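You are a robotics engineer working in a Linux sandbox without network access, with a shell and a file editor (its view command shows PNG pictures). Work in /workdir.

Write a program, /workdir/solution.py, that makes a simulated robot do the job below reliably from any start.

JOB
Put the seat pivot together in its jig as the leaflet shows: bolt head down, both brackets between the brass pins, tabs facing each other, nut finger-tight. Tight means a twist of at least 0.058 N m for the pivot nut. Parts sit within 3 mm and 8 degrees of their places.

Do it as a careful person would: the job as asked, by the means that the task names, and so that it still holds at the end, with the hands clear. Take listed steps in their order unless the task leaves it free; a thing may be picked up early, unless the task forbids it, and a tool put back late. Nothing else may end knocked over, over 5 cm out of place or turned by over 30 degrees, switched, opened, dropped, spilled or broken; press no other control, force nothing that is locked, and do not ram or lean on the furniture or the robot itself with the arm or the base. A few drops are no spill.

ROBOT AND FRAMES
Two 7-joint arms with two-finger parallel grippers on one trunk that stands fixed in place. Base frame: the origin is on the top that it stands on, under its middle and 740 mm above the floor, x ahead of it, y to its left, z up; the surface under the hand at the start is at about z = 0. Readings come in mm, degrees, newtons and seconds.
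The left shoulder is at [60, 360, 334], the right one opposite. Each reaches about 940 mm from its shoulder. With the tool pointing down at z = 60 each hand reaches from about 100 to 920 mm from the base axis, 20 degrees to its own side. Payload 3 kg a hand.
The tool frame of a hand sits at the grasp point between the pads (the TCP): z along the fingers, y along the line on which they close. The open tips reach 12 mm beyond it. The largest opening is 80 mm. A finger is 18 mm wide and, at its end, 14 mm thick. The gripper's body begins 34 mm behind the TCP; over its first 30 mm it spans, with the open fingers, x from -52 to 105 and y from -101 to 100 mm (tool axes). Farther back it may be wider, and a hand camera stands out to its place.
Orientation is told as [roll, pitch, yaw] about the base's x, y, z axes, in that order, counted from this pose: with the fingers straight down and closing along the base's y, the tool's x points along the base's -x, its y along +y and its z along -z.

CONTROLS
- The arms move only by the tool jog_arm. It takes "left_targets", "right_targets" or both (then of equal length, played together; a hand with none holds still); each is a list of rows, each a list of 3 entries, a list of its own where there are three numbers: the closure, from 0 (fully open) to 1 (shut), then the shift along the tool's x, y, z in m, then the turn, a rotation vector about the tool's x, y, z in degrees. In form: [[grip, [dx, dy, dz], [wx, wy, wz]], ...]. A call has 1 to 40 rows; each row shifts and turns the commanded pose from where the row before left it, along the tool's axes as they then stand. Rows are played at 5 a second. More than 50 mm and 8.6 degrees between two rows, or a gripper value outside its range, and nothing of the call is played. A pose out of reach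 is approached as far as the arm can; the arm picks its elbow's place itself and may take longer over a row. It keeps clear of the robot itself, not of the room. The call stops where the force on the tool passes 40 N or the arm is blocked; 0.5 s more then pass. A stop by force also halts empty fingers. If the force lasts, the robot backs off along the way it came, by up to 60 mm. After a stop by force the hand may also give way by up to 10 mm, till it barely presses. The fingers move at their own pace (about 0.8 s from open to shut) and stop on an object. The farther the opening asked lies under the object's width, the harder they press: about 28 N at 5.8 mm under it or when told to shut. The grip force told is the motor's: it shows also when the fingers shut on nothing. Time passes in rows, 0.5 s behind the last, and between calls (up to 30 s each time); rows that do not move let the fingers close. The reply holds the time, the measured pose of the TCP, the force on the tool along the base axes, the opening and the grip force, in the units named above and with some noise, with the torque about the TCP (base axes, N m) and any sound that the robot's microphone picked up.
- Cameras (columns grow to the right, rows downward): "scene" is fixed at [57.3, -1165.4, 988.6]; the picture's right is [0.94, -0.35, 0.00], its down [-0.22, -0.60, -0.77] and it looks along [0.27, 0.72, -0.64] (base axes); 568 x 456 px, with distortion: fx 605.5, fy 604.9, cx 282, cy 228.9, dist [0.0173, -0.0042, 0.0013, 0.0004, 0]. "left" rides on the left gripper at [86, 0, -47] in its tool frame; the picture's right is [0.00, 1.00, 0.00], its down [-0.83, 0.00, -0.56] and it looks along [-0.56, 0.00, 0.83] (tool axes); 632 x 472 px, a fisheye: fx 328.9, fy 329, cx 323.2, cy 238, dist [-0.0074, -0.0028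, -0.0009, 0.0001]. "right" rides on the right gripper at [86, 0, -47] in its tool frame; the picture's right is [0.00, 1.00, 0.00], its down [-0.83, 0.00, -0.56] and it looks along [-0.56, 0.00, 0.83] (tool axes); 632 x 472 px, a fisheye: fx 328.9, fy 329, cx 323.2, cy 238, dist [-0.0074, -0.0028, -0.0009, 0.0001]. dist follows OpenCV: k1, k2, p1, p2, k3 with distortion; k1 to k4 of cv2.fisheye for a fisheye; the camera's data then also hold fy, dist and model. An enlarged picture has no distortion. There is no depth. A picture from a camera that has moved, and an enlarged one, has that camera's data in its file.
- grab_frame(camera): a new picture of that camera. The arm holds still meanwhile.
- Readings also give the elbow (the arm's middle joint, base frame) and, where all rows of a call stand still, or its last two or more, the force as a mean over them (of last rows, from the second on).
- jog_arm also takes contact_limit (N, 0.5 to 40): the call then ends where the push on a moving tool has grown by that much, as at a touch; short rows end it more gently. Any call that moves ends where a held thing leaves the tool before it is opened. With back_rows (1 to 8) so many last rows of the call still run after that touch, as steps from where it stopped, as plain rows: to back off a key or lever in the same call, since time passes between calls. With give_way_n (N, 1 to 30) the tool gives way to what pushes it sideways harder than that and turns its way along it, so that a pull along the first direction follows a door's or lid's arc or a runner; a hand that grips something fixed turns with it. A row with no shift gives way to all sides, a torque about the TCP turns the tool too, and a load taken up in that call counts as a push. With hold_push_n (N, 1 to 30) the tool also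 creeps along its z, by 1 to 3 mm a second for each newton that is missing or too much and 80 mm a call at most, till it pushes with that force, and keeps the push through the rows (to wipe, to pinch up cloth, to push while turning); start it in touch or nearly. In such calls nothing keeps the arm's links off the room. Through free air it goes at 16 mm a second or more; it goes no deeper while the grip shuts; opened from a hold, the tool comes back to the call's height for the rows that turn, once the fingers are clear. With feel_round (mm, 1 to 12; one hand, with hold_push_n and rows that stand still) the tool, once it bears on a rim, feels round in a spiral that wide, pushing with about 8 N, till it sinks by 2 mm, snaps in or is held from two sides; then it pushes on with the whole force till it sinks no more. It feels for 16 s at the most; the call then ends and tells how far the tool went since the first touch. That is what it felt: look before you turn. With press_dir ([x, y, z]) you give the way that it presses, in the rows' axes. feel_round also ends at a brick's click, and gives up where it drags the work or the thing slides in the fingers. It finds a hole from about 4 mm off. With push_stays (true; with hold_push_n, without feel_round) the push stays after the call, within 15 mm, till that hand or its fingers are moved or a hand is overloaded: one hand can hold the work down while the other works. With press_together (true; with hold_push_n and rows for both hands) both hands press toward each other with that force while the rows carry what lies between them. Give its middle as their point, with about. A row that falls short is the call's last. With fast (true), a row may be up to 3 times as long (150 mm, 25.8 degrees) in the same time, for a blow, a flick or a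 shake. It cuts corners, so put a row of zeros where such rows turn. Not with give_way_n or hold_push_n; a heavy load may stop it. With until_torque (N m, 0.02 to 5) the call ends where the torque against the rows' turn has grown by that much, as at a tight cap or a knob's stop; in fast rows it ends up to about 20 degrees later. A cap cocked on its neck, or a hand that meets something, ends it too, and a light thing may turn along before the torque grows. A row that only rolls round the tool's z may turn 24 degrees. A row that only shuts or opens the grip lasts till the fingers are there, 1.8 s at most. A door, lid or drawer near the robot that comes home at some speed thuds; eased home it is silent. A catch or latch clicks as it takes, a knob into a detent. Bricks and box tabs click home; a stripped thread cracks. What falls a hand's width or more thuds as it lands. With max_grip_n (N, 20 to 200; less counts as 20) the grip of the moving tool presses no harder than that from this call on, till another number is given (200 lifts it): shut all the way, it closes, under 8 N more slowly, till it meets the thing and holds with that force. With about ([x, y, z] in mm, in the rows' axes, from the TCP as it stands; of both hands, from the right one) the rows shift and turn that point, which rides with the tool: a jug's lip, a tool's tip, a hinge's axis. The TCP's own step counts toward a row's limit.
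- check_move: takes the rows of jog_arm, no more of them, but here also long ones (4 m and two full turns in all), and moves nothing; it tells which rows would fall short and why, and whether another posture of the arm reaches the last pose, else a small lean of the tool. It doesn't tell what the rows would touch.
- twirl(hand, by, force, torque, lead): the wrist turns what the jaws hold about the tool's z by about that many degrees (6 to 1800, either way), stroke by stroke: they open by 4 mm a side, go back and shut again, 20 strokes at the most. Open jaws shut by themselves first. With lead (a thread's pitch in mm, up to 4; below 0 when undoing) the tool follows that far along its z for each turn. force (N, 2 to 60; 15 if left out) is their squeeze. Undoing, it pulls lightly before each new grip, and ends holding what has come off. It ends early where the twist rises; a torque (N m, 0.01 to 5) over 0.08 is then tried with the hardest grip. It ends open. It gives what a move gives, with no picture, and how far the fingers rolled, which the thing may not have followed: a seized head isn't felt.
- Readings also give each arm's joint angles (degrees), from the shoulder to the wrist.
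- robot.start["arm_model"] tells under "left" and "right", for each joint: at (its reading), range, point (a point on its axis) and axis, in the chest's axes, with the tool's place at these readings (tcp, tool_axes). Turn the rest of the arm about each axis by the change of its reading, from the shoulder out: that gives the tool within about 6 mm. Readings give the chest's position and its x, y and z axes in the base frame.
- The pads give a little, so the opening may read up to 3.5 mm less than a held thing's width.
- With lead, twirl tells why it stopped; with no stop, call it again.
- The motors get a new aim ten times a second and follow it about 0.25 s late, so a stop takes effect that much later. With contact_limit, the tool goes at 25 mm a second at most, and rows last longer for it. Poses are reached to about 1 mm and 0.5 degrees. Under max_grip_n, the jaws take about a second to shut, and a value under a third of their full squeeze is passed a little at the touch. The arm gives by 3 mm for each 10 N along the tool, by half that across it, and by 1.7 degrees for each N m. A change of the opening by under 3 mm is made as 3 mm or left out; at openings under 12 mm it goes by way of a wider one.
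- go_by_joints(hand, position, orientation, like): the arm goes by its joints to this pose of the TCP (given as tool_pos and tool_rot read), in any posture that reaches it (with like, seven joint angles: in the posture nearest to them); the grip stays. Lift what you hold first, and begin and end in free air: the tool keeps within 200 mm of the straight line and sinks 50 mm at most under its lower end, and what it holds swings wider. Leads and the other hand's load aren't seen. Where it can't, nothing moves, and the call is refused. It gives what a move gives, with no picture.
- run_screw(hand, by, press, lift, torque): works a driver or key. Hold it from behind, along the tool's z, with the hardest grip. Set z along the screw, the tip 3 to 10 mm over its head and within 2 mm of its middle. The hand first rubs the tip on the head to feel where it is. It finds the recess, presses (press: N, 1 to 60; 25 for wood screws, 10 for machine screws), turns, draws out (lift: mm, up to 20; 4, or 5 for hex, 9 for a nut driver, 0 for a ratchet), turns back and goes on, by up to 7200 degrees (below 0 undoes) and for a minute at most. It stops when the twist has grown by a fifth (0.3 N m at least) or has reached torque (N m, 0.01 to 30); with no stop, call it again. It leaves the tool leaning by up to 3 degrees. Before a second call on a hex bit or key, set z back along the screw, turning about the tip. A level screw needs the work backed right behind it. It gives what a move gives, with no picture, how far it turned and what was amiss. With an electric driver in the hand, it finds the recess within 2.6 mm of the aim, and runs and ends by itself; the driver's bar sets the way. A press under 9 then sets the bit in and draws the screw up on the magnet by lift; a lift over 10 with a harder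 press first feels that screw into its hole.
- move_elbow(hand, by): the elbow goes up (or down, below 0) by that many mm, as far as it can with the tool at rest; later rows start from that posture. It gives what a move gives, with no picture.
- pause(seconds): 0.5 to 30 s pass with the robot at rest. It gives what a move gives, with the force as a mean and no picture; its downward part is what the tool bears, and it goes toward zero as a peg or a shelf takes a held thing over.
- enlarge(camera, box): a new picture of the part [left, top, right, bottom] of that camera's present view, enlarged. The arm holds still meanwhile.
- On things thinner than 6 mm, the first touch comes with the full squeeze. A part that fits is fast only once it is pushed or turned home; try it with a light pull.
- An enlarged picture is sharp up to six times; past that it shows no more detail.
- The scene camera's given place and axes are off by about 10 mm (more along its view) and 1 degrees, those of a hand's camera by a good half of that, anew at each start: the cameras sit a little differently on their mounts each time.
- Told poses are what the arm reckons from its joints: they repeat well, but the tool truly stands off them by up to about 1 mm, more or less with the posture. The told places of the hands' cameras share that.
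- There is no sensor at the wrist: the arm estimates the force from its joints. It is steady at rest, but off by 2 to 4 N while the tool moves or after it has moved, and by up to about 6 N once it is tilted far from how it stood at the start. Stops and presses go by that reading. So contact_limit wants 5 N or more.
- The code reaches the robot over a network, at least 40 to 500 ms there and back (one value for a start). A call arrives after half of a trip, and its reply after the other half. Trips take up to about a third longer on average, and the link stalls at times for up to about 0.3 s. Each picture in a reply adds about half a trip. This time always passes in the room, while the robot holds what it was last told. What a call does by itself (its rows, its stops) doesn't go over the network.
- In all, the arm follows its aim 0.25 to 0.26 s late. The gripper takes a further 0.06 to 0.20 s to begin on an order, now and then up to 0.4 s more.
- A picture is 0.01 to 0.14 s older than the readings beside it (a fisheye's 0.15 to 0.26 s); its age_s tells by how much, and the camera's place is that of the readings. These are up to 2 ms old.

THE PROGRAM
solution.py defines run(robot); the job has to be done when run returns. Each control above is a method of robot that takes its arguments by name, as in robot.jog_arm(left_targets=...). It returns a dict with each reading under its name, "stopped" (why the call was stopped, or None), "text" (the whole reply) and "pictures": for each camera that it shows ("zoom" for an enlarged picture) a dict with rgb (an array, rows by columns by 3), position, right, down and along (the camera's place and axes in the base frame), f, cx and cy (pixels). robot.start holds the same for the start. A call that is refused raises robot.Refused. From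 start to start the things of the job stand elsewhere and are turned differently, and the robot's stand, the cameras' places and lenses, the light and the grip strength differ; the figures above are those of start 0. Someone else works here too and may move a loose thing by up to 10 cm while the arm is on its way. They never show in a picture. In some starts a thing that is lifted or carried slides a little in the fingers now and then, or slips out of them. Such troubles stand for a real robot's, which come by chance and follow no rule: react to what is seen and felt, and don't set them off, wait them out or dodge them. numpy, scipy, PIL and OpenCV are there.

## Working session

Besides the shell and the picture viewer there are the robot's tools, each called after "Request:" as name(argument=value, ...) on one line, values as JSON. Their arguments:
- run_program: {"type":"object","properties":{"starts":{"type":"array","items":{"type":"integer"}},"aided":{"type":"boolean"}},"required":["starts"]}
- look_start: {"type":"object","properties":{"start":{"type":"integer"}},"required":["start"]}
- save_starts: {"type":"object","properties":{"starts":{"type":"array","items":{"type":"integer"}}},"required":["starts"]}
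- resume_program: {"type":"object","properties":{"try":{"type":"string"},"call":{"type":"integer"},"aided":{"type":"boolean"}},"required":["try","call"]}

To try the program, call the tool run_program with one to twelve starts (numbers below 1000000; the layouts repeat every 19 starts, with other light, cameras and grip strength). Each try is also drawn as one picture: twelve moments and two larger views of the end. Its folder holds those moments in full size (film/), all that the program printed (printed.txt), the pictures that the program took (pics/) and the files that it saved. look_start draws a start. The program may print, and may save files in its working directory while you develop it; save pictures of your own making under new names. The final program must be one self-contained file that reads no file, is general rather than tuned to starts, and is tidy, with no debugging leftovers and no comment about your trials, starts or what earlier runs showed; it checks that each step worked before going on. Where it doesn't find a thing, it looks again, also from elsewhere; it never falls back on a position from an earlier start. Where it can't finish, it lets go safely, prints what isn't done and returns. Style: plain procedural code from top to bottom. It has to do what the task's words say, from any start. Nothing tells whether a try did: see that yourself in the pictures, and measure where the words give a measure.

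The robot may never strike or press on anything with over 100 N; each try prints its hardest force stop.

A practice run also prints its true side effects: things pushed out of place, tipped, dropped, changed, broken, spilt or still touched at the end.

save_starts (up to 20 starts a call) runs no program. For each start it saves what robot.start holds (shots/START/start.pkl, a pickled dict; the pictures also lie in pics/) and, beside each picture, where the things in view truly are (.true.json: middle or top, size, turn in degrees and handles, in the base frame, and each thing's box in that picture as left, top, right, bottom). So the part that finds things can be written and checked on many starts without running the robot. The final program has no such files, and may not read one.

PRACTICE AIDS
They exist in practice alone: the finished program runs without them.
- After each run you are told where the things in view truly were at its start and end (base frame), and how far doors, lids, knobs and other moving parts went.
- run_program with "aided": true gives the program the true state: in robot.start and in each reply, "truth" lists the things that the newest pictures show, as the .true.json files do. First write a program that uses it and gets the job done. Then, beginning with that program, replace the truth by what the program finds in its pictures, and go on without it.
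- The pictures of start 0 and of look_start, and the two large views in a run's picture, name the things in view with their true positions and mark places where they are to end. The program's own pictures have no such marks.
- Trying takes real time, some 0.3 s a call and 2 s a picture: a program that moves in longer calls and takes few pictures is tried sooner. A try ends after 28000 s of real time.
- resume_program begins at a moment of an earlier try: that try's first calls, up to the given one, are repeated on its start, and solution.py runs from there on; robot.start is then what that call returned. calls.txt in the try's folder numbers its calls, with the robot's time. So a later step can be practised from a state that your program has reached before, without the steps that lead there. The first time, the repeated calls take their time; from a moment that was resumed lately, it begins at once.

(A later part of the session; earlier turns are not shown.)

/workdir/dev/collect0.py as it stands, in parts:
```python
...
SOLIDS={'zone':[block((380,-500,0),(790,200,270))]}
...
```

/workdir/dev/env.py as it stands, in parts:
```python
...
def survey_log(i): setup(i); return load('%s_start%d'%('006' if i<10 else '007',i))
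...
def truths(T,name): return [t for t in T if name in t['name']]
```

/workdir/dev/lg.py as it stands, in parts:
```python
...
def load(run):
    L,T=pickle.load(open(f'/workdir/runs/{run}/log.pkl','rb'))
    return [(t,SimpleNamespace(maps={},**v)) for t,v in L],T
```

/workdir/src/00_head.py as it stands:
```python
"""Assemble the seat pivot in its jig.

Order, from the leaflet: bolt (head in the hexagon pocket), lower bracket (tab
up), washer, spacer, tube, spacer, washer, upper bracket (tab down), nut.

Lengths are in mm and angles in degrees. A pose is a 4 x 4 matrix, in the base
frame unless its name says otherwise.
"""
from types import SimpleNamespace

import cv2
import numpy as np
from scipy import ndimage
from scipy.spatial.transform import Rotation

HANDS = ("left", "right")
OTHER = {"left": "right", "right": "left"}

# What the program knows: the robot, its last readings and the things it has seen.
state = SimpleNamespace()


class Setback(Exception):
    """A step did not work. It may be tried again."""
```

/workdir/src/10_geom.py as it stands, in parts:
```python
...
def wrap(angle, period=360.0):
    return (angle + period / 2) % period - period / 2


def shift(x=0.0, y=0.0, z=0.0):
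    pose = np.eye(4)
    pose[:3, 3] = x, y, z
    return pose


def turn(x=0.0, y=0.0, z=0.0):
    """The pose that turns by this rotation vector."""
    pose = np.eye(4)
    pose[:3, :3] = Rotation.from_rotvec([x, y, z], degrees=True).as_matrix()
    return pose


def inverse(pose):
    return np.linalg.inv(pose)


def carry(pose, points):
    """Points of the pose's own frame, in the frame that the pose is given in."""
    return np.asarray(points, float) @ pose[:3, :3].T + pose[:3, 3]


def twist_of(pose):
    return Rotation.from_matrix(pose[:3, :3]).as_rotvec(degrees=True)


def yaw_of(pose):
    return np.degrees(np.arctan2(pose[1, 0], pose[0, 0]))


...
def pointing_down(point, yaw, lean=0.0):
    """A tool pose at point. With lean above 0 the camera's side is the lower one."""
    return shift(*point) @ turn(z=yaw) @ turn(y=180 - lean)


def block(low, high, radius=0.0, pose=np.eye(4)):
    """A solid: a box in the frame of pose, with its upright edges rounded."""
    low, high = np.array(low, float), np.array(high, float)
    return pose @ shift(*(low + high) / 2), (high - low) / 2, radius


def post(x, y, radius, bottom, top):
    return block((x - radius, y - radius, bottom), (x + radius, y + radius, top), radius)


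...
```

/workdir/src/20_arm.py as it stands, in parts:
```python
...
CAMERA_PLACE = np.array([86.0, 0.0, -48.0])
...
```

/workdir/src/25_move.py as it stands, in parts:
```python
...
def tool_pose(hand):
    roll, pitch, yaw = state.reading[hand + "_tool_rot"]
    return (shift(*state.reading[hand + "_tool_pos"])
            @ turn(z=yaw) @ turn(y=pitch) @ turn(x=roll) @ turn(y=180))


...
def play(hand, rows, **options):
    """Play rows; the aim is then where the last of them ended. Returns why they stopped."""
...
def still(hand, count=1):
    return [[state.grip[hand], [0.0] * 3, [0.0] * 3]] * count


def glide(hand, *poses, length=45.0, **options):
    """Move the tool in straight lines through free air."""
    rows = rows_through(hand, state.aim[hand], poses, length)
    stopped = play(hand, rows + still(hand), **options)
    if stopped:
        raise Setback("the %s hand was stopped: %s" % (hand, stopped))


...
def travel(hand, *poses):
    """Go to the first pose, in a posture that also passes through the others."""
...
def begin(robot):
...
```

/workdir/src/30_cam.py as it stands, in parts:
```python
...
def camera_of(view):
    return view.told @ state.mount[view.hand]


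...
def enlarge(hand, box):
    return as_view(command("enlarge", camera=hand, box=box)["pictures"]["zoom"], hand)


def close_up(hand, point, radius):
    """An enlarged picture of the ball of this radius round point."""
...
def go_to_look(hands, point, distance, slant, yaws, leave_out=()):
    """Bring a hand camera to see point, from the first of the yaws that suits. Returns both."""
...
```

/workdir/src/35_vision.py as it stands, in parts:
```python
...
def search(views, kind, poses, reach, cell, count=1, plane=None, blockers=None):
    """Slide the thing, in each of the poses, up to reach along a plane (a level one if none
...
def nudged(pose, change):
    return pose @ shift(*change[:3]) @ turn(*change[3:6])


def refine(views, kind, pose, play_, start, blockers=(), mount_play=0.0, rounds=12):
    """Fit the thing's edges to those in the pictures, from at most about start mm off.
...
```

```bash
cd /workdir; cat src/30_cam.py src/35_vision.py; cat dev/build.py dev/env.py dev/collect1.py dev/lg.py
```

```text
# ---------------------------------------------------------------- pictures

def as_view(picture, hand):
    """A picture with what is needed to measure in it."""
    u, _, v = np.linalg.svd(np.array([picture["right"], picture["down"], picture["along"]]).T)
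    told = shift(*picture["position"])
    told[:3, :3] = u @ v
    return SimpleNamespace(
        rgb=picture["rgb"], told=told, hand=hand, tool=tool_pose(hand), maps={},
        opening=state.reading[hand + "_finger_gap"], dist=picture.get("dist"),
        focal=np.array([picture["f"], picture.get("fy", picture["f"])]),
        middle=np.array([picture["cx"], picture["cy"]]))


def camera_of(view):
    return view.told @ state.mount[view.hand]


def project(view, points):
    """Pixels of points that are given in the camera's frame."""
    flat, depth = points[..., :2], points[..., 2:]
    if view.dist is None:
        return flat / np.maximum(depth, 1e-3) * view.focal + view.middle
    angle = np.arctan2(np.linalg.norm(flat, axis=-1, keepdims=True), depth)
    bent = angle * np.polyval(np.r_[view.dist[::-1], 1], angle ** 2)
    return unit(flat) * bent * view.focal + view.middle


def pixels_of(view, points):
    return project(view, carry(inverse(camera_of(view)), points))


def in_frame(view, pixels, margin=4):
    size = np.array(view.rgb.shape[1::-1])
    return ((pixels > margin) & (pixels < size - 1 - margin)).all(-1)


def present_view(hand):
    """The hand camera's lens and place as it now stands, without a new picture."""
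    view = as_view(state.robot.start["pictures"][hand], hand)
    view.told = tool_pose(hand) @ state.camera_in_tool[hand]
    return view


def enlarge(hand, box):
    return as_view(command("enlarge", camera=hand, box=box)["pictures"]["zoom"], hand)


def close_up(hand, point, radius):
    """An enlarged picture of the ball of this radius round point."""
    view = present_view(hand)
    middle = pixels_of(view, point)
    half = radius / np.linalg.norm(point - camera_of(view)[:3, 3]) * view.focal[0]
    low = np.maximum(middle - max(half, 30), 0)
    high = np.minimum(middle + max(half, 30), view.rgb.shape[1::-1])
    if (high - low < 20).any():
        raise Setback("the place to look at is out of the camera's view")
    return enlarge(hand, [*low.tolist(), *high.tolist()])


def viewing_pose(point, yaw, distance, slant, lean=0.0):
    """The tool pose whose camera sees point from this distance, slant degrees off plumb."""
    eye = shift(*point) @ turn(z=yaw) @ turn(y=-slant) @ shift(z=distance)
    return pointing_down(eye[:3, 3], yaw, lean) @ shift(*-CAMERA_PLACE)


def in_sight(eye, point, solids):
    line = point + np.linspace(25, np.linalg.norm(eye - point), 60)[:, None] * unit(eye - point)
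    return distance_to(solids, line).min() > 10


def go_to_look(hands, point, distance, slant, yaws, leave_out=()):
    """Bring a hand camera to see point, from the first of the yaws that suits. Returns both."""
    options = []
    for hand in hands:
        points = hand_points(hand, 12)
        for rank, yaw in enumerate(yaws):
            for extra, lean in ((0, 0), (0, -25), (50, 0), (50, -25), (130, -25)):
                pose = viewing_pose(point, yaw, distance + extra, slant, lean)
                if (hand_room(points, [pose], obstacles()) > 25
                        and in_sight(carry(pose, CAMERA_PLACE), point, obstacles(leave_out))):
                    cost, goal = best_posture(hand, [pose])
                    cost += 0.3 * rank + extra / 40 - lean / 50 + 2 * hands.index(hand)
                    options.append((cost, hand, yaw, goal))
                    if cost < 2 + 0.3 * rank:
                        break
            if options and min(option[0] for option in options) < 1.5 + 0.3 * rank:
                break
    for cost, hand, yaw, goal in sorted(options, key=lambda option: option[0])[:4]:
        if np.isfinite(cost):
            try:
                park(OTHER[hand])
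                go_to_posture(hand, goal)
                play(hand, still(hand))
                return hand, yaw
            except Setback as setback:
                print("Trying another view:", setback)
    raise Setback("no place to look from")


# ---------------------------------------------------------------- measuring in pictures

def tone_of(view, blur):
    """The picture's log colours, in which an edge is as strong in shade as in the sun."""
    if blur not in view.maps:
        view.maps[blur] = cv2.GaussianBlur(np.log(view.rgb.astype(np.float32) + 15), (0, 0), blur)
    return view.maps[blur]


def own_hand(view):
    return placed(view.tool, HAND_BODY[:1] + fingers(view.opening))


def hidden(solids, eye, points, depth):
    """Which points are seen from eye only through more than depth of a solid."""
    result = np.zeros(len(points), bool)
    start = points + 1.5 * unit(eye - points)
    for solid in solids:
        frame, half, _ = solid
        local = (start - frame[:3, 3]) @ frame[:3, :3]
        run = (eye - start) @ frame[:3, :3] + 1e-9
        one, two = (-half + depth - local) / run, (half - depth - local) / run
        enter = np.maximum(np.minimum(one, two).max(1), 0)
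        leave = np.minimum(np.maximum(one, two).min(1), 1)
        hit = np.flatnonzero((enter < leave) & ~result)
        if len(hit):
            parts = np.linspace(enter[hit], leave[hit], 7)[1:-1, :, None]
            inside = distance_to([solid], start[hit] + parts * (eye - start[hit]))
            result[hit] = inside.min(0) < -depth
    return result


def facing(edges, eye):
    """The edges that face the eye, which is given in their own frame."""
    sight = eye - edges[:, :3]
    first, second = (edges[:, 6:9] * sight).sum(1) > 0, (edges[:, 9:12] * sight).sum(1) > 0
    return edges[np.where(edges[:, 12] > 0, first != second, first | second)]


def shown_edges(view, kind, pose, blockers):
    """The edges of a thing at pose that this view shows, in the thing's frame."""
    eye = camera_of(view)[:3, 3]
    edges = facing(EDGES[kind], carry(inverse(pose), eye))
    points = carry(pose, edges[:, :3])
    keep = in_frame(view, pixels_of(view, points))
    edges, points = edges[keep], points[keep]
    return edges[~(hidden(placed(pose, SOLIDS[kind]), eye, points, 0.6)
                   | hidden(blockers + own_hand(view), eye, points, -0.5))]


def plan_of(view, plane, count, cell):
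    """The picture laid onto the x-y plane of a pose, and where that plane is truly seen."""
    ticks = cell * np.arange(-count, count + 1)
    grid = carry(plane, np.stack(np.broadcast_arrays(ticks[None], ticks[:, None], 0), -1))
    pixels = pixels_of(view, grid).astype(np.float32)
    eye = camera_of(view)[:3, 3]
    shrink = cell * view.focal[0] / np.linalg.norm(plane[:3, 3] - eye)
    tone = tone_of(view, float(np.clip(round(shrink * 0.8) / 2, 0.5, 6)))
    plan = cv2.remap(tone, pixels[..., 0], pixels[..., 1], cv2.INTER_LINEAR,
                     borderMode=cv2.BORDER_REPLICATE)
    coarse = grid[::3, ::3]
    covered = hidden(own_hand(view), eye, coarse.reshape(-1, 3), -0.5).reshape(coarse.shape[:2])
    covered = np.kron(covered, np.ones((3, 3), bool))[:len(ticks), :len(ticks)]
    return plan, in_frame(view, pixels, 2) & ~covered


def gradients(plan):
    """The squares and the product of the colour gradient's two components."""
    plan = cv2.GaussianBlur(plan, (0, 0), 0.6)
    gx, gy = cv2.Scharr(plan, -1, 1, 0) / 16, cv2.Scharr(plan, -1, 0, 1) / 16
    return (gx * gx).sum(2), (gx * gy).sum(2), (gy * gy).sum(2)


def edge_maps(plan, seen):
    """For twelve directions: how well each cell shows an edge that runs that way."""
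    xx, xy, yy = gradients(plan)
    strength = (xx + yy) / (xx + yy + 0.2 ** 2)
    across = np.arctan2(2 * xy, xx - yy) / 2
    maps = np.stack([strength * np.sin(across - a) ** 12 for a in np.arange(12) * np.pi / 12])
    maps = [(m + cv2.dilate(m, np.ones((3, 3)))) / 2 for m in maps.astype(np.float32)]
    maps = maps - 0.7 * np.mean(maps, 0)
    return np.where(seen, maps, 0.1).astype(np.float32)


def search(views, kind, poses, reach, cell, count=1, plane=None, blockers=None):
    """Slide the thing, in each of the poses, up to reach along a plane (a level one if none
    is given). Returns the best places as (score, pose)."""
    if plane is None:
        plane = shift(*carry(poses[0], EDGES[kind][:, :3].mean(0)))
    to_plane, slide = inverse(plane), int(np.ceil(reach / cell))
    templates = []
    for view in views:
        eye = carry(to_plane, camera_of(view)[:3, 3])
        templates.append([])
        for pose in poses:
            edges = (shown_edges(view, kind, pose, blockers) if blockers is not None else
                     facing(EDGES[kind], carry(inverse(pose), camera_of(view)[:3, 3])))
            edges = moved_edges(to_plane @ pose, edges)
            ends = np.stack([edges[:, :3], edges[:, :3] + 0.1 * edges[:, 3:6]]) - eye
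            ends = eye[:2] - ends[..., :2] * eye[2] / ends[..., 2:]
            way = np.arctan2(*(ends[1] - ends[0]).T[::-1]) * 12 / np.pi
            rows = np.c_[np.round(way) % 12, np.round(ends[0] / cell)].astype(int)
            rows = rows[np.sort(np.unique(rows, axis=0, return_index=True)[1])]
            templates[-1].append(rows[::1 + len(rows) // 130])
    size = max(np.abs(rows[:, 1:]).max(initial=0) for each in templates for rows in each)
    maps = [edge_maps(*plan_of(view, plane, size + slide, cell)) for view in views]
    found = []
    for i, pose in enumerate(poses):
        score = np.zeros((2 * slide + 1,) * 2, np.float32)
        for layers, each in zip(maps, templates):
            for way, x, y in each[i] + (0, size, size):
                score += layers[way, y:y + 2 * slide + 1, x:x + 2 * slide + 1]
        score /= max(1, sum(len(each[i]) for each in templates))
        for _ in range(min(count, 3)):
            y, x = np.unravel_index(score.argmax(), score.shape)
            found.append((float(score[y, x]), plane @ shift(cell * (x - slide), cell * (y - slide))
                          @ to_plane @ pose))
            score[max(0, y - 4):y + 5, max(0, x - 4):x + 5] = -1
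    best = []
    for score, pose in sorted(found, key=lambda pair: -pair[0]):
        if all(apart(kind, pose, other) > 3 * cell for _, other in best):
            best.append((score, pose))
            if len(best) == count:
                break
    return best


def apart(kind, one, other):
    """How far the thing's points lie apart in two poses, at the most."""
    points = EDGES[kind][::25, :3]
    return np.linalg.norm(carry(one, points) - carry(other, points), axis=1).max()


def edge_offsets(view, pixels, normals, sigma):
    """Look for edges across the model's. Returns their offsets, weights and supports."""
    blur = float(np.clip(round(sigma / 2) / 2, 1, 3))
    step = 0.6 * blur
    marks = step * np.arange(-int(3 * sigma / step) - 3, int(3 * sigma / step) + 4)
    sideways = np.c_[-normals[:, 1], normals[:, 0]]
    lines = []
    for side in (-3, -1.5, 0, 1.5, 3):
        at = pixels[:, None] + marks[:, None] * normals[:, None] + side * sideways[:, None]
        at = at.astype(np.float32)
        lines.append(cv2.remap(tone_of(view, blur), at[..., 0], at[..., 1], cv2.INTER_CUBIC,
                               borderMode=cv2.BORDER_REPLICATE))
    profile = np.mean(lines, 0)
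    slope = np.linalg.norm(profile[:, 2:] - profile[:, :-2], axis=2) * 2.1
    slant = np.linalg.norm(lines[3] - lines[1], axis=2)[:, 2:-2] * 0.83 * blur
    before, here, after = slope[:, :-2], slope[:, 1:-1], slope[:, 2:]
    peak = (here > before) & (here >= after)
    offset = marks[2:-2] + peak * step / 2 * (before - after) / np.minimum(
        before - 2 * here + after, -1e-9)
    votes = peak * here ** 2 / (here ** 2 + 0.12 ** 2 + (2.5 * slant) ** 2)
    votes *= np.exp(-offset ** 2 / (2 * sigma ** 2))
    total = votes.sum(1) + 1e-9
    mean = (votes * offset).sum(1) / total
    spread = (votes * (offset - mean[:, None]) ** 2).sum(1) / total
    return mean, total / (total + 0.2) / (1 + spread / (0.5 * sigma) ** 2), votes.max(1)


def nudged(pose, change):
    return pose @ shift(*change[:3]) @ turn(*change[3:6])


def refine(views, kind, pose, play_, start, blockers=(), mount_play=0.0, rounds=12):
    """Fit the thing's edges to those in the pictures, from at most about start mm off.

    play_ tells how far it may shift along and turn about its own axes. With mount_play
    the camera's seat on its hand is fitted too. Returns the share of the edges that
    the pictures bear out, and the pose.
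    """
    hand = views[0].hand
    mount = state.mount[hand]
    wobble = 0.25 if len(views) > 1 else 0.0
    prior = np.r_[play_, mount_play * np.array([6, 6, 6, 0.7, 0.7, 0.7]), [wobble] * 2 * len(views)]
    free = np.flatnonzero(prior)
    x, support = np.zeros(len(prior)), [0.0]
    for done in np.minimum(1, np.arange(rounds) / (rounds - 3)):
        now = nudged(pose, x)
        square, pull, support = np.diag(prior[free] ** -2.0), -x[free] / prior[free] ** 2, []
        for k, view in enumerate(views):
            edges = shown_edges(view, kind, now, list(blockers))
            if len(edges) < 8:
                continue
            seen = moved_edges(inverse(camera_of(view)) @ now, edges)
            scale = view.focal[0] / np.median(seen[:, 2])
            pixels = project(view, seen[:, :3])
            runs = (project(view, seen[:, :3] + 0.01 * seen[:, 3:6]) - pixels) / 0.01 / scale
            normals = unit(runs)[:, ::-1] * (-1, 1)
            rates = normals[:, :, None] * view.focal[0] / seen[:, 2:3, None]
            rates = np.c_[rates[..., 0], -(rates[..., 0] * seen[:, :2]).sum(1) / seen[:, 2]]
            own = rates @ (inverse(camera_of(view)) @ now)[:3, :3]
            slopes = np.zeros((len(edges), len(prior)))
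            slopes[:, :3] = rates @ (inverse(camera_of(view)) @ pose)[:3, :3]
            slopes[:, 3:6] = np.radians(np.cross(edges[:, :3], own))
            slopes[:, 6:12] = -np.c_[rates, np.radians(np.cross(seen[:, :3], rates))]
            slopes[:, 12 + 2 * k:14 + 2 * k] = scale * normals
            finest = max(1.0, 0.13 * scale)
            sigma = max(finest, start * scale) ** (1 - done) * finest ** done
            offsets, weights, votes = edge_offsets(
                view, pixels + scale * x[12 + 2 * k:14 + 2 * k], normals, sigma)
            weights *= np.minimum(1, (runs ** 2).sum(1) * 4) / sigma ** 2
            square += slopes[:, free].T @ (weights[:, None] * slopes[:, free])
            pull += slopes[:, free].T @ (weights * offsets)
            support += list(votes)
        x[free] += np.linalg.solve(square, pull)
        state.mount[hand] = nudged(mount, x[6:12])
    return float(np.sum(support) / (len(support) + 10)), nudged(pose, x)


import sys,glob
def build(pats,extra=()):
    fs=sorted(f for p in pats for f in glob.glob(f'/workdir/src/{p}*.py'))
    return ''.join(open(f).read() for f in fs+list(extra))
if __name__=='__main__':
    open('/workdir/solution.py','w').write(build(sys.argv[1].split(','),sys.argv[2:]).rstrip()+'\n')
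import sys,pickle,time,os
sys.path.insert(0,'/workdir/dev')
from build import build
from lg import *
exec(compile(build(os.environ.get('PARTS','0,1,2,3,4,5,6').split(',')),'<src>','exec'))
np.set_printoptions(precision=1,suppress=True,linewidth=170)
def setup(i):
    begin(SimpleNamespace(start=pickle.load(open(f'/workdir/shots/{i%19}/start.pkl','rb'))))
def survey_log(i): setup(i); return load('%s_start%d'%('006' if i<10 else '007',i))
def draw(view,items,blockers=(),gamma=0.7):
    im=(255*(view.rgb/255.)**gamma).astype(np.uint8).copy()
    for j,(kind,pose) in enumerate(items):
        e=shown_edges(view,kind,pose,list(blockers))
        for u in pixels_of(view,carry(pose,e[:,:3])): cv2.circle(im,(int(u[0]*16),int(u[1]*16)),16,[(0,255,0),(255,0,255),(255,255,0),(0,255,255)][j%4],-1,cv2.LINE_AA,4)
    return im
def truths(T,name): return [t for t in T if name in t['name']]
import pickle,time
SOLIDS={'leaflet':[block((-212,-3,0),(212,60,295),pose=shift(y=-96)@turn(x=-26)),block((-212,-40,0),(212,100,120))],
 'pivot bolt':[post(0,0,5,-50,50)],'pivot tube':[post(0,0,24,-24,24)],'lower hinge bracket':[post(0,0,60,-30,16)],'upper hinge bracket':[post(0,0,60,-30,35)],
 'zone':[block((200,-300,0),(480,50,112))]}
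LOG=[]
def keep(v,tag):
    LOG.append((tag,{k:x for k,x in vars(v).items() if k!='maps'}))
def run(robot):
    np.set_printoptions(precision=1,suppress=True,linewidth=150)
    begin(robot); t0=time.time()
    r=robot.grab_frame(camera='scene')
    T={(t['name'],tuple(t['centre'])):t for t in robot.start['truth']+r['truth']}
    lf=[t for t in T.values() if t['name']=='leaflet'][0]
    state.things=[SimpleNamespace(kind='leaflet',pose=shift(*lf['centre'][:2])@turn(z=lf['yaw'])),SimpleNamespace(kind='zone',pose=np.eye(4))]
    for h in HANDS: glide(h,shift(z=430-tool_pose(h)[2,3])@tool_pose(h))
    for h,ys in(('left',(230,-20)),('right',(-250,-540))):
        for y in ys:
            pose=pointing_down((330,y,440),0,-28)@shift(*-CAMERA_PLACE)
            travel(h,pose); play(h,still(h)); print(h,joints_of(h),tool_pose(h)[:3,3]-pose[:3,3],state.reading['clock'],time.time()-t0)
            r=command('grab_frame',camera=h); keep(as_view(r['pictures'][h],h),'fish')
            T.update({(t['name'],tuple(t['centre'])):t for t in r['truth']})
            for x in(210,480): keep(close_up(h,np.array([x,y,0.]),170),'survey')
    for t in T.values():
        if t['name'] in SOLIDS and t['name']!='leaflet': state.things.append(SimpleNamespace(kind=t['name'],pose=shift(*t['centre'])))
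    pickle.dump((LOG,list(T.values())),open('log.pkl','wb'))
    for t in sorted(T.values(),key=lambda t:t['centre'][1]):
        n=t['name']
        if n in('leaflet','hardware board','bracket rest'): continue
        P=np.array(t['centre']); rad={'pivot bolt':25,'pivot tube':40}.get(n,80 if 'bracket' in n else 25)
        if n=='pivot bolt': P=P+[0,0,45]
        if 'upper' in n: P[2]=max(P[2],18)
        me=[x for x in state.things if x.kind in(n,'zone')]
        hands=['right','left'] if P[1]<-100 else ['left','right']
        try:
            h,y=go_to_look(hands,P,220 if rad==80 else 190,25,[0,40,-40,80,-80,120,-120,180],me); keep(close_up(h,P,rad),(n,P))
            print(n,h,y,joints_of(h),state.reading['clock'],round(time.time()-t0))
            if 'washer' in n: continue
            h,y=go_to_look([h],P,220 if rad==80 else 190,30,[y+90,y-90,y+130,y-130,y+55,y-55,y+180],me); keep(close_up(h,P,rad),(n,P))
            print(n,h,y,joints_of(h),state.reading['clock'],round(time.time()-t0))
        except Setback as e: print('FAIL',n,e)
    pickle.dump((LOG,list(T.values())),open('log.pkl','wb'))
import pickle,glob,sys,numpy as np
from types import SimpleNamespace
sys.path.insert(0,'/workdir/dev')
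from sheet import sheet
def load(run):
    L,T=pickle.load(open(f'/workdir/runs/{run}/log.pkl','rb'))
    return [(t,SimpleNamespace(maps={},**v)) for t,v in L],T
```

```bash
cd /workdir; cat dev/t_big.py dev/collect0.py dev/fit0.py dev/m_br.py dev/sheet.py; python3 -c "
import json
for t in json.load(open('shots/3/pics/000_scene.true.json')): print(t)" | cut -c1-330
```

```text
from env import *
ims=[]
for i in range(19):
    L,T=survey_log(i); W=[v for t,v in L if t=='wide']; t0=time.time(); out=[]
    items=[]
    for kind,views,c,reach,yaws,cell in[('leaflet',W[1:3],(600,-150),200,range(-114,-64,2),4),('jig',W[1:3],(330,-130),200,range(0,360,4),3),('board',W[:2],(330,130),200,range(0,360,4),4),('rest',W[2:],(330,-420),200,range(0,180,4),4)]:
        res=[]
        for v in views:
            poses=[shift(*c)@turn(z=y) for y in yaws]
            plane=shift(*c,{'leaflet':0,'jig':14}.get(kind,7))
            for s,p in search([v],kind,poses,reach,cell,3,plane): res.append(refine([v],kind,p,(10,10,0,0,0,5),5)+(s,v))
        res.sort(key=lambda r:-r[0]); s,p,s0,v=res[0]; items.append((kind,p))
        alt=[r[0] for r in res if apart(kind,r[1],p)>25]
        tr=truths(T,{'rest':'bracket rest'}.get(kind,kind))
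        out.append('%s %.2f/%.2f(%.2f) %s'%(kind,s,max(alt,default=0),s0,(np.r_[p[:2,3]-tr[0]['centre'][:2],wrap(yaw_of(p)-tr[0]['yaw'],180 if kind=='rest' else 360)] if tr else np.r_[p[:2,3],yaw_of(p)]).round().astype(int)))
    print(i,' | '.join(out),round(time.time()-t0,1)); ims.append(draw(W[1],items))
sheet([ims[k] for k in(0,1,15)],'/workdir/v/a.png',3)
import pickle,time
SOLIDS={'zone':[block((380,-500,0),(790,200,270))]}
LOG=[]
def keep(v,tag):
    LOG.append((tag,{k:x for k,x in vars(v).items() if k!='maps'}))
def run(robot):
    begin(robot); T={}
    for h in HANDS: glide(h,shift(z=430-tool_pose(h)[2,3])@tool_pose(h))
    state.things=[SimpleNamespace(kind='zone',pose=np.eye(4))]
    for h,ys in(('left',(230,-20)),('right',(-250,-540))):
        for y in ys:
            pose=pointing_down((330,y,440),0,-28)@shift(*-CAMERA_PLACE)
            travel(h,pose); play(h,still(h))
            r=command('enlarge',camera=h,box=[105,21,535,451]); keep(as_view(r['pictures']['zoom'],h),'wide')
            T.update({(t['name'],tuple(t['centre'])):t for t in r['truth']})
            for x in(210,480): keep(close_up(h,np.array([x,y,0.]),170),'survey')
    pickle.dump((LOG,list(T.values())),open('log.pkl','wb'))
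import numpy as np, cv2, pickle
from scipy.spatial.transform import Rotation as Rot
def unit(v): return v/(np.linalg.norm(v,axis=-1,keepdims=True)+1e-12)
def axes(pic):
    U,_,V=np.linalg.svd(np.array([pic['right'],pic['down'],pic['along']]).T); return U@V
def cam(pic,m):
    Q=axes(pic); return pic['position']+Q@m[:3],Q@Rot.from_rotvec(m[3:],degrees=True).as_matrix()
def proj(pic,m,X):
    C,Q=cam(pic,m); c=(X-C)@Q; return c[:,:2]/c[:,2:]*pic['f']+[pic['cx'],pic['cy']]
def tone(pic,blur):
    k=('t',round(blur,1))
    if k not in pic: pic[k]=cv2.GaussianBlur(np.log(pic['rgb'].astype(np.float32)+15),(0,0),blur)
    return pic[k]
def offsets(pic,uv,n,sig):
    blur=float(np.clip(round(sig/4*2)/2,1.0,3)); st=blur*0.6
    s=np.arange(-int(3*sig/st)-3,int(3*sig/st)+4)*st; t=np.c_[-n[:,1],n[:,0]]; im=tone(pic,blur)
    pr=0
    for a in(-2,-1,0,1,2):
        xy=(uv[:,None]+s[None,:,None]*n[:,None]+1.5*a*t[:,None]).astype(np.float32)
        pr=pr+cv2.remap(im,xy[...,0],xy[...,1],cv2.INTER_CUBIC,borderMode=cv2.BORDER_REPLICATE)/5
    g=np.linalg.norm(pr[:,2:]-pr[:,:-2],axis=2)/(2*st)*blur*2.5; s=s[1:-1]
    a,b,c=g[:,:-2],g[:,1:-1],g[:,2:]; pk=(b>a)&(b>=c)
    d=s[1:-1]+st*0.5*(a-c)/np.minimum(a-2*b+c,-1e-9)*pk
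    w=pk*b**2/(b**2+0.15**2)*np.exp(-d**2/(2*sig**2))
    W=w.sum(1)+1e-9; mu=(w*d).sum(1)/W; var=(w*(d-mu[:,None])**2).sum(1)/W
    return mu,W/(W+0.2)/(1+var/(0.3*sig)**2),w.max(1)
def fit(pics,fn,x0,prior,sigs,verbose=True):
    """fn(x,k)->P,T,visible,mount"""
    x=np.array(x0,float);prior=np.array(prior,float);free=np.flatnonzero(prior>0)
    for sig in sigs:
        A=np.diag(1/prior[free]**2);b=(np.array(x0)[free]-x[free])/prior[free]**2;sc=[]
        for k,pic in enumerate(pics):
            P,T,vis,m=fn(x,k);uv=proj(pic,m,P);t=unit(proj(pic,m,P+0.01*T)-uv);n=np.c_[-t[:,1],t[:,0]]
            ok=vis&(uv>4).all(1)&(uv<np.array(pic['rgb'].shape[1::-1])-5).all(1)
            if ok.sum()<3: continue
            mu,w,q=offsets(pic,uv[ok],n[ok],sig);J=[]
            for i in free:
                y=x.copy();y[i]+=1e-3;P2,_,_,m2=fn(y,k);J.append(((proj(pic,m2,P2[ok])-uv[ok])*n[ok]).sum(1)/1e-3)
            J=np.array(J).T;w=w/sig**2;A+=J.T@(J*w[:,None]);b+=J.T@(w*mu);sc.append((round(float(q.mean()),2),round(float(np.sqrt((w*mu**2).sum()/w.sum())),2)))
        x[free]+=np.linalg.solve(A,b)
    sd=np.zeros(len(x));sd[free]=np.sqrt(np.diag(np.linalg.inv(A)))
    if verbose: print(sc)
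    return x,sd
def draw(pics,fn,x):
    out=[]
    for k,pic in enumerate(pics):
        P,T,vis,m=fn(x,k);im=(255*(pic['rgb']/255.)**0.7).astype(np.uint8).copy()
        for u in proj(pic,m,P[vis]):
            if np.abs(u).max()<5000: cv2.circle(im,(int(u[0]*16),int(u[1]*16)),14,(0,255,0),-1,cv2.LINE_AA,4)
        out.append(im)
    return out
def line(a,b,n):
    a,b=np.array(a,float),np.array(b,float);t=(np.arange(n)+.5)/n;return np.c_[a+t[:,None]*(b-a),np.tile(unit(b-a),(n,1))]
def poly(V,n): return np.vstack([line(V[i],V[(i+1)%len(V)],n) for i in range(len(V))])
def circ(c,r,n,a0=0,a1=360):
    a=np.radians(a0+(np.arange(n)+.5)/n*(a1-a0));return np.c_[np.array(c)+r*np.c_[np.cos(a),np.sin(a),0*a],-np.sin(a),np.cos(a),0*a]
def sil(c,r,z0,z1,C,n,r1=None):
    r1=r if r1 is None else r1
    v=C[:2]-np.array(c[:2]);d=np.linalg.norm(v);a=np.arctan2(v[1],v[0]);b=np.arccos(min(r/d,1))
    return np.vstack([line([c[0]+r*np.cos(a+s*b),c[1]+r*np.sin(a+s*b),z0],[c[0]+r1*np.cos(a+s*b),c[1]+r1*np.sin(a+s*b),z1],n) for s in(1,-1)])
def Rz(a): return Rot.from_euler('z',a,degrees=True).as_matrix()
from fit0 import *; from tri import L; from sheet import sheet
pics=[L(i) for i in (9,10,11,12)]; m=np.load('m_right.npy')
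for p in pics: print(p['position'],p['f'])
N='x y z yaw w l1 R ang l2 th hr ta tl tw thl thr'.split()
x0=[215,-295,24,-107,11,50,24,135,45,4,4.5,60,25,11,20,4.5]
pr=[10,10,1,5,2,10,10,5,10,1,1,20,10,2,10,1]
def fn(x,k):
    p=dict(zip(N,x));R=Rz(p['yaw']);o=np.array([p['x'],p['y'],p['z']]);C=(cam(pics[k],m)[0]-o)@R
    w=p['w'];a=np.radians(p['ang']);d=np.array([np.cos(a),np.sin(a),0]);n=np.array([-d[1],d[0],0]);c=np.array([p['l1'],p['R'],0]);e=c-n*p['R']
    f=e+d*p['l2']
    rev=lambda E:np.c_[E[:,:3],-E[:,3:]]
    top=np.vstack([circ([0,0,0],w,16,90,270),line([0,-w,0],[p['l1'],-w,0],20),circ(c,p['R']+w,30,-90,-90+p['ang']),line(e-n*w,f-n*w,15),line(f+n*w,e+n*w,15),rev(circ(c,p['R']-w,15,-90,-90+p['ang'])),line([p['l1'],w,0],[0,w,0],20),rev(circ([0,0,0],p['hr'],16))])
    out=np.cross(top[:,3:],[0,0,1]);front=((C-top[:,:3])*out).sum(1)>0
    bot=top-[0,0,p['th'],0,0,0]
    E=np.vstack([top,bot]);vis=np.r_[np.ones(len(top),bool),front]
    return E[:,:3]@R.T+o,E[:,3:]@R.T,vis,m
x,sd=fit(pics,fn,x0,pr,[25,25,20,20,15,15,12,12,8,8,8,6,6,4,4,4,3,3,2,2,2,1.5,1.5,1,1,1,1])
for n,a,b in zip(N,x,sd): print(n,round(a,2),'+-',round(b,2),end=' | ')
ims=draw(pics,fn,x);sheet(ims,'../v/a.png',4,scale=0.7)
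import sys,pickle,glob,numpy as np
from PIL import Image,ImageDraw
def sheet(ims,out,cols=3,labels=None,scale=1):
    w=max(i.shape[1] for i in ims);h=max(i.shape[0] for i in ims)
    W=Image.new('RGB',(w*cols,h*((len(ims)+cols-1)//cols)))
    for j,im in enumerate(ims):
        W.paste(Image.fromarray(np.ascontiguousarray(im)),((j%cols)*w,(j//cols)*h))
        if labels: ImageDraw.Draw(W).text(((j%cols)*w+3,(j//cols)*h+3),str(labels[j]),fill=(255,255,0))
    if scale!=1: W=W.resize((int(W.width*scale),int(W.height*scale)),Image.LANCZOS)
    W.save(out)
if __name__=='__main__':
    d=sys.argv[1]; ids=[int(x) for x in sys.argv[3:]]
    sheet([pickle.load(open(f'{d}/s{i:03d}.pkl','rb'))['pic']['rgb'] for i in ids],sys.argv[2],labels=ids,cols=3 if len(ids)!=4 else 2)
time_s
things
```

```bash
cd /workdir; python3 -c "
import json
for t in json.load(open('shots/3/pics/000_scene.true.json'))['things']: print(t)" | cut -c1-260; cd dev; python3 -c "
from env import *
for i in range(19):
    L,T=survey_log(i)
    print(i,' '.join('%s%s'%(t['name'].split()[-1][:3] if 'bracket' not in t['name'] else t['name'][:3],str([int(round(x)) for x in t['centre']]).replace(' ','')) for t in T if any(k in t['name'] for k in ('tube','spacer','nut','upper','board','rest'))))
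"
```

```text
{'name': 'pivot bolt', 'centre': [335.0, 134.0, 58.0], 'size': [15.0, 13.0, 100.0], 'yaw': -87.0, 'tilt': 0, 'foot_top_z': [8.0, 108.0], 'box': [282, 345, 288, 395]}
{'name': 'lower hinge bracket', 'centre': [318.0, -361.0, 36.0], 'size': [87.0, 96.0, 32.0], 'yaw': -105.0, 'tilt': 0, 'foot_top_z': [20.0, 52.0], 'box': [368, 206, 414, 241]}
{'name': 'leather pivot washer', 'centre': [289.0, 132.0, 18.0], 'size': [24.0, 24.0, 4.0], 'yaw': -87.0, 'tilt': 0, 'foot_top_z': [16.0, 21.0], 'box': [308, 396, 326, 412]}
{'name': 'pivot spacer', 'centre': [312.0, -254.0, 6.0], 'size': [18.0, 18.0, 11.0], 'yaw': 118.0, 'tilt': 0, 'foot_top_z': [0.0, 11.0], 'box': [371, 254, 381, 264]}
{'name': 'pivot tube', 'centre': [509.0, 130.0, 24.0], 'size': [22.0, 22.0, 48.0], 'yaw': 135.0, 'tilt': 0, 'foot_top_z': [0.0, 48.0], 'box': [169, 339, 187, 372]}
{'name': 'pivot spacer', 'centre': [470.0, 135.0, 6.0], 'size': [18.0, 18.0, 11.0], 'yaw': 179.0, 'tilt': 0, 'foot_top_z': [0.0, 11.0], 'box': [194, 368, 207, 382]}
{'name': 'leather pivot washer', 'centre': [292.0, 77.0, 18.0], 'size': [24.0, 24.0, 4.0], 'yaw': -87.0, 'tilt': 0, 'foot_top_z': [16.0, 21.0], 'box': [319, 369, 336, 383]}
{'name': 'upper hinge bracket', 'centre': [283.0, -486.0, 31.0], 'size': [87.0, 96.0, 32.0], 'yaw': -105.0, 'tilt': 0, 'foot_top_z': [15.0, 47.0], 'box': [397, 183, 444, 206]}
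{'name': 'pivot nut', 'centre': [441.0, 12.0, 5.0], 'size': [17.0, 17.0, 9.0], 'yaw': -9.0, 'tilt': 0, 'foot_top_z': [0.0, 9.0], 'box': [249, 323, 259, 334]}
{'name': 'leaflet', 'centre': [591.0, -241.0, 133.0], 'size': [420.0, 193.0, 265.0], 'yaw': -95.0, 'tilt': 0, 'foot_top_z': [0.0, 265.0], 'box': [137, 76, 327, 306]}
{'name': 'hardware board', 'centre': [319.0, 58.0, 15.0], 'size': [220.0, 110.0, 30.0], 'yaw': -87.0, 'tilt': 0, 'foot_top_z': [0.0, 30.0], 'box': [252, 314, 368, 439]}
0 spa[535,169,6] tub[304,93,24] spa[232,190,6] upp[448,-540,14] nut[282,-31,5] boa[398,131,15] bra[418,-423,21]
1 spa[241,311,6] tub[144,-134,24] spa[186,-79,6] upp[189,-561,4] nut[187,-136,5] boa[294,110,15] bra[216,-400,21]
2 spa[310,97,14] tub[432,-191,11] spa[392,38,6] upp[285,-521,10] nut[409,-27,5] boa[256,109,15] bra[281,-433,21]
3 spa[312,-254,6] tub[509,130,24] spa[470,135,6] upp[283,-486,31] nut[441,12,5] boa[319,58,15] bra[290,-425,21]
4 spa[432,292,6] tub[208,12,24] spa[220,-149,6] upp[513,-537,8] nut[280,-49,5] boa[370,120,15] bra[454,-410,21]
5 spa[285,-189,6] tub[462,-109,24] spa[460,-20,6] upp[314,-536,8] nut[313,33,13] boa[253,99,15] bra[345,-415,21]
6 spa[191,-95,9] tub[484,-139,11] spa[501,147,6] upp[360,-476,7] nut[258,-45,13] boa[251,15,15] bra[359,-410,21]
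7 spa[426,165,6] tub[427,74,24] spa[545,157,6] upp[343,-449,11] nut[320,53,13] boa[276,147,15] bra[333,-384,21]
8 spa[241,-171,6] tub[388,-142,34] spa[475,-119,6] upp[352,-608,6] nut[395,7,13] boa[347,43,15] bra[318,-468,21]
9 spa[447,-45,6] tub[283,-64,34] spa[449,75,6] upp[216,-498,7] nut[367,27,5] boa[276,215,15] bra[243,-361,21]
10 spa[228,104,6] tub[126,158,24] spa[470,112,6] upp[299,-603,3] nut[387,78,13] boa[349,167,15] bra[281,-415,21]
11 spa[393,292,6] tub[188,164,24] spa[334,-148,16] upp[489,-514,26] nut[273,-58,5] boa[387,115,15] bra[441,-457,21]
12 spa[419,-271,6] tub[212,-147,24] spa[286,-145,6] upp[282,-371,31] nut[279,-66,5] boa[339,147,15] bra[250,-319,21]
13 spa[307,-186,6] tub[198,19,24] spa[435,66,6] upp[393,-510,7] nut[285,-35,5] boa[345,156,15] bra[331,-412,21]
14 spa[209,-17,6] tub[370,-90,24] spa[437,-69,6] upp[434,-548,4] nut[344,15,13] boa[320,70,15] bra[392,-444,21]
15 spa[181,-322,6] tub[251,239,24] spa[234,-112,6] upp[386,-583,5] nut[214,26,13] boa[223,85,15] bra[379,-469,21]
16 spa[411,258,6] tub[251,259,24] spa[450,-29,6] upp[429,-491,7] nut[281,-23,5] boa[370,120,15] bra[339,-419,21]
17 spa[449,-14,6] tub[426,89,24] spa[546,86,6] upp[430,-521,31] nut[283,-186,5] boa[318,103,15] bra[394,-472,21]
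18 spa[358,-97,16] tub[211,172,24] spa[430,-23,6] upp[288,-451,23] nut[333,-34,5] boa[347,122,15] bra[278,-397,21]
```

```bash
cd /workdir; cat > src/40_survey.py <<'E'
# ---------------------------------------------------------------- the work place

STATIONS = [("left", 230), ("left", -20), ("right", -250), ("right", -540)]
ON_TABLE = (10, 10, 0, 0, 0, 5)
SOLIDS["unknown"] = [block((380, -500, 0), (790, 200, 270)), block((120, -700, 0), (790, 400, 130))]


def add_thing(kind, pose):
    state.things.append(SimpleNamespace(kind=kind, pose=pose))
    return state.things[-1]


def forget(thing):
    state.things = [other for other in state.things if other is not thing]


def the(kind):
    return next(thing for thing in state.things if thing.kind == kind)


def go_to_station(hand, x, y):
    travel(hand, pointing_down((x, y, 440), 0, -28) @ shift(*-CAMERA_PLACE))
    play(hand, still(hand))


def find_fixture(views, kind, ahead, level, cell):
    """The best fit of a large thing on the table, searched round a point ahead of each view."""
    found = []
    for view in views:
        middle = shift(*camera_of(view)[:2, 3] + (ahead, 0))
        poses = [middle @ turn(z=yaw) for yaw in range(0, 360, 3)]
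        for score, pose in search([view], kind, poses, 220, cell, 3, middle @ shift(z=level)):
            support, pose = refine([view], kind, pose, ON_TABLE, 5)
            found.append((support + score, pose))
    return max(found, key=lambda pair: pair[0])


def survey():
    """Find the leaflet, the jig and the two boards from above."""
    for hand in HANDS:
        glide(hand, shift(z=max(0, 430 - tool_pose(hand)[2, 3])) @ tool_pose(hand))
    unknown = add_thing("unknown", np.eye(4))
    views = []
    for hand, y in STATIONS:
        go_to_station(hand, 330, y)
        views.append(enlarge(hand, [105, 21, 535, 451]))
    for kind, ahead, level, cell in (("leaflet", 270, 0, 4), ("jig", 0, 14, 3),
                                     ("board", 0, 7, 4), ("rest", 0, 7, 4)):
        add_thing(kind, find_fixture(views, kind, ahead, level, cell)[1])
    forget(unknown)


def calibrate(hand):
    """Find how the camera truly sits on the hand, from views of the jig from all round."""
    jig = the("jig")
    marks = np.array([(x, y, PLATE_TOP) for x in (-24, 82) for y in (-24, 66)])
    middle = carry(jig.pose, (25, 15, 25))
    views, sightings = [], []
    for yaw, distance, slant in ((-90, 230, 30), (-30, 330, 12), (30, 210, 35), (90, 230, 30),
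                                 (145, 300, 15)):
        try:
            go_to_look([hand], middle, distance, slant, [yaw, yaw - 25, yaw + 25], [jig])
        except Setback as setback:
            print("Leaving out a view of the jig:", setback)
            continue
        view = close_up(hand, middle, 105)
        poses = [jig.pose @ turn(z=yaw) for yaw in range(-4, 5)]
        pose = search([view], "jig", poses, 30, 1.0, plane=shift(*middle[:2], PLATE_TOP))[0][1]
        support, pose = refine([view], "jig", pose, (8, 8, 8, 1, 1, 2), 3, rounds=16)
        if support > 0.4:
            views.append(view)
            sightings.append(inverse(camera_of(view)) @ pose)
    if len(views) < 3:
        raise Setback("the jig could not be made out with the %s camera" % hand)

    def misses(x):
        pose = jig.pose @ shift(*x[6:8]) @ turn(z=x[8])
        gaps = [carry(view.told @ nudged(np.eye(4), x) @ sighting, marks) - carry(pose, marks)
                for view, sighting in zip(views, sightings)]
        return np.r_[np.ravel(gaps), x[:3] / 6, x[3:6] / 0.7]

    x = least_squares(misses, np.zeros(9), loss="soft_l1").x
    state.mount[hand] = nudged(np.eye(4), x)
    jig.pose = refine(views, "jig", jig.pose @ shift(*x[6:8]) @ turn(z=x[8]), ON_TABLE, 1.0,
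                      mount_play=0.5)[1]
    return views


E
sed -i 's/^from scipy import ndimage/from scipy import ndimage\nfrom scipy.optimize import least_squares/' src/00_head.py
cd dev; cat > t_big.py <<'E'
from env import *
for i in range(19):
    L,T=survey_log(i); W=[v for t,v in L if t=='wide']; t0=time.time(); out=[]
    for kind, ahead, level, cell in (("leaflet", 270, 0, 4), ("jig", 0, 14, 3),("board", 0, 7, 4), ("rest", 0, 7, 4)):
        s,p=find_fixture(W,kind,ahead,level,cell)
        tr=truths(T,{'rest':'bracket rest'}.get(kind,kind))
        out.append('%s %.2f %s'%(kind,s,(np.r_[p[:2,3]-tr[0]['centre'][:2],wrap(yaw_of(p)-tr[0]['yaw'],360)] if tr else np.r_[p[:2,3],yaw_of(p)]).round().astype(int)))
    print(i,' | '.join(out),round(time.time()-t0,1))
E
python3 t_big.py
```

```text
0 leaflet 0.97 [ 190 -431 -130] | jig 1.29 [ 367 -121  -90] | board 0.87 [-1 -8  0] | rest 1.20 [-3  7  0] 5.3
1 leaflet 0.90 [333 239 124] | jig 1.20 [ 272 -135  -90] | board 0.96 [-5 -2  0] | rest 1.37 [  3  -7 180] 4.0
2 leaflet 0.99 [ 76   5 122] | jig 1.14 [ 318 -129  -90] | board 0.92 [-2 -6  0] | rest 1.08 [  -1    4 -180] 4.1
3 leaflet 0.95 [ 33  88 128] | jig 1.27 [ 364 -134  -90] | board 1.11 [-6 -4  0] | rest 1.12 [-9 -4 -1] 4.1
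4 leaflet 1.00 [ 84 -14 122] | jig 1.17 [ 369 -127  -90] | board 1.04 [ 2 -6  1] | rest 1.17 [  -3    0 -180] 4.3
5 leaflet 0.93 [166 305 113] | jig 1.23 [ 367 -129  -90] | board 0.99 [-2 -2  0] | rest 1.04 [5 3 0] 4.3
6 leaflet 0.96 [ 215 -450 -119] | jig 1.16 [ 366 -136  -90] | board 0.95 [ 0  0 -1] | rest 1.13 [ -3  -5 179] 4.3
7 leaflet 0.91 [ -71 -126  121] | jig 1.27 [ 373 -117  -90] | board 1.06 [-4  6  0] | rest 1.04 [   2   12 -180] 4.1
8 leaflet 1.53 [  68 -411 -116] | jig 1.18 [ 369 -183  -89] | board 1.11 [-2 -9  0] | rest 1.11 [ 4 -1  1] 4.1
9 leaflet 1.05 [  66 -406 -117] | jig 1.10 [326 -80 -90] | board 0.87 [  2 -10   0] | rest 1.18 [ 3 -1 -1] 4.1
10 leaflet 1.01 [ 59  74 121] | jig 1.23 [ 370 -135  -90] | board 1.07 [ 1 -4  1] | rest 1.09 [266 266  11] 4.1
11 leaflet 0.91 [  62   34 -114] | jig 1.31 [ 367 -122  -90] | board 1.13 [-5 -5  0] | rest 1.22 [-3  9  0] 4.0
12 leaflet 0.99 [-182  287  112] | jig 1.25 [ 370 -134  -90] | board 0.95 [1 8 0] | rest 1.11 [   1   -7 -180] 4.1
13 leaflet 1.08 [ 198 -354  118] | jig 1.10 [ 367 -119  -90] | board 0.92 [-4 -4  0] | rest 1.23 [-5  7  0] 4.1
14 leaflet 1.44 [ 120 -427 -127] | jig 1.20 [ 317 -175  -91] | board 1.07 [-2  6 -1] | rest 1.21 [-6  7  0] 4.3
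15 leaflet 1.09 [ 201  308 -124] | jig 1.09 [ 318 -186  -90] | board 1.00 [-3 -5  0] | rest 1.06 [ 0 -7  0] 4.2
16 leaflet 0.95 [ 152  107 -117] | jig 1.11 [ 372 -134  -90] | board 0.93 [ 6 -4  0] | rest 1.10 [2 5 1] 4.5
17 leaflet 1.27 [ 136  425 -122] | jig 1.21 [ 368 -179  -90] | board 1.03 [-1 -1  0] | rest 1.01 [  2  -3 180] 4.2
18 leaflet 0.90 [193 314 113] | jig 1.10 [ 372 -133  -90] | board 0.96 [10 -5  0] | rest 1.08 [  1  -4 180] 5.0
```

```bash
cd /workdir; python3 - <<'E'
import re
s=open('src/40_survey.py').read()
s=s.replace('''def find_fixture(views, kind, ahead, level, cell):''','''def find_fixture(views, kind, ahead, yaws, level, cell):''')
s=s.replace("for yaw in range(0, 360, 3)]\n        for score","for yaw in yaws]\n        for score")
s=s.replace('''    for kind, ahead, level, cell in (("leaflet", 270, 0, 4), ("jig", 0, 14, 3),
                                     ("board", 0, 7, 4), ("rest", 0, 7, 4)):
        add_thing(kind, find_fixture(views, kind, ahead, level, cell)[1])
''','''    add_thing("leaflet", find_fixture(views[1:3], "leaflet", 270, range(-120, -60, 2), 0, 4)[1])
    for kind, level, cell in (("jig", 14, 3), ("board", 7, 4), ("rest", 7, 4)):
        add_thing(kind, find_fixture(views, kind, 0, range(0, 360, 3), level, cell)[1])
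''')
open('src/40_survey.py','w').write(s)
E
cat > dev/collect2.py <<'E'
import pickle,time
LOG=[]
def keep(v,tag):
    LOG.append((tag,{k:x for k,x in vars(v).items() if k!='maps'}))
SOLIDS['blob']=[post(0,0,50,-30,20)]; SOLIDS['b']=[post(0,0,5,-50,50)]
def run(robot):
    np.set_printoptions(precision=2,suppress=True,linewidth=150)
    begin(robot); t0=time.time(); T={}
    _c=command
    def cmd(name,**a):
        r=_c(name,**a); T.update({(t['name'],tuple(t['centre'])):t for t in r.get('truth',[])}); return r
    globals()['command']=cmd
    survey()
    tr=lambda n:[t for t in T.values() if n in t['name']]
    for n in('lower','upper'): add_thing('blob',shift(*tr(n)[0]['centre']))
    add_thing('b',shift(*tr('bolt')[0]['centre'])); add_thing('tube',shift(*tr('tube')[0]['centre']))
    for h in HANDS:
        for v in calibrate(h): keep(v,'cal')
        print(h,state.mount[h][:3,3],twist_of(state.mount[h]),the('jig').pose[:3,3],yaw_of(the('jig').pose),state.reading['clock'],time.time()-t0)
    def looks(n,rad,dist,slants,dz=0,hands=None,yaws=(0,70,140,-70,-140)):
        P=np.array(tr(n)[0]['centre'])+[0,0,dz]
        for k,y in enumerate(yaws):
            try:
                h,y=go_to_look(hands or (['right'] if P[1]<-100 else ['left']),P,dist,slants[k%len(slants)],[y,y+20,y-20],[t for t in state.things if t.kind!='leaflet']); keep(close_up(h,P,rad),n)
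            except Setback as e: print('FAIL',n,e)
    looks('lower',70,220,(15,50,35)); looks('upper',70,220,(15,50,35)); looks('rest',135,300,(20,45),yaws=(0,80,-80))
    looks('nut',18,170,(45,20),yaws=(0,100,-100))
    looks('bolt',30,170,(45,30),dz=-35,yaws=(0,100,-100)); looks('bolt',18,150,(50,35),dz=42,yaws=(0,100)); looks('board',125,300,(20,45),yaws=(0,80,-80))
    pickle.dump((LOG,list(T.values())),open('log.pkl','wb')); pickle.dump((state.mount,[(t.kind,t.pose) for t in state.things]),open('state.pkl','wb'))
    print(state.reading['clock'],time.time()-t0)
E
python3 dev/build.py 0,1,2,3,4 dev/collect2.py
```

```text
(no output)
```

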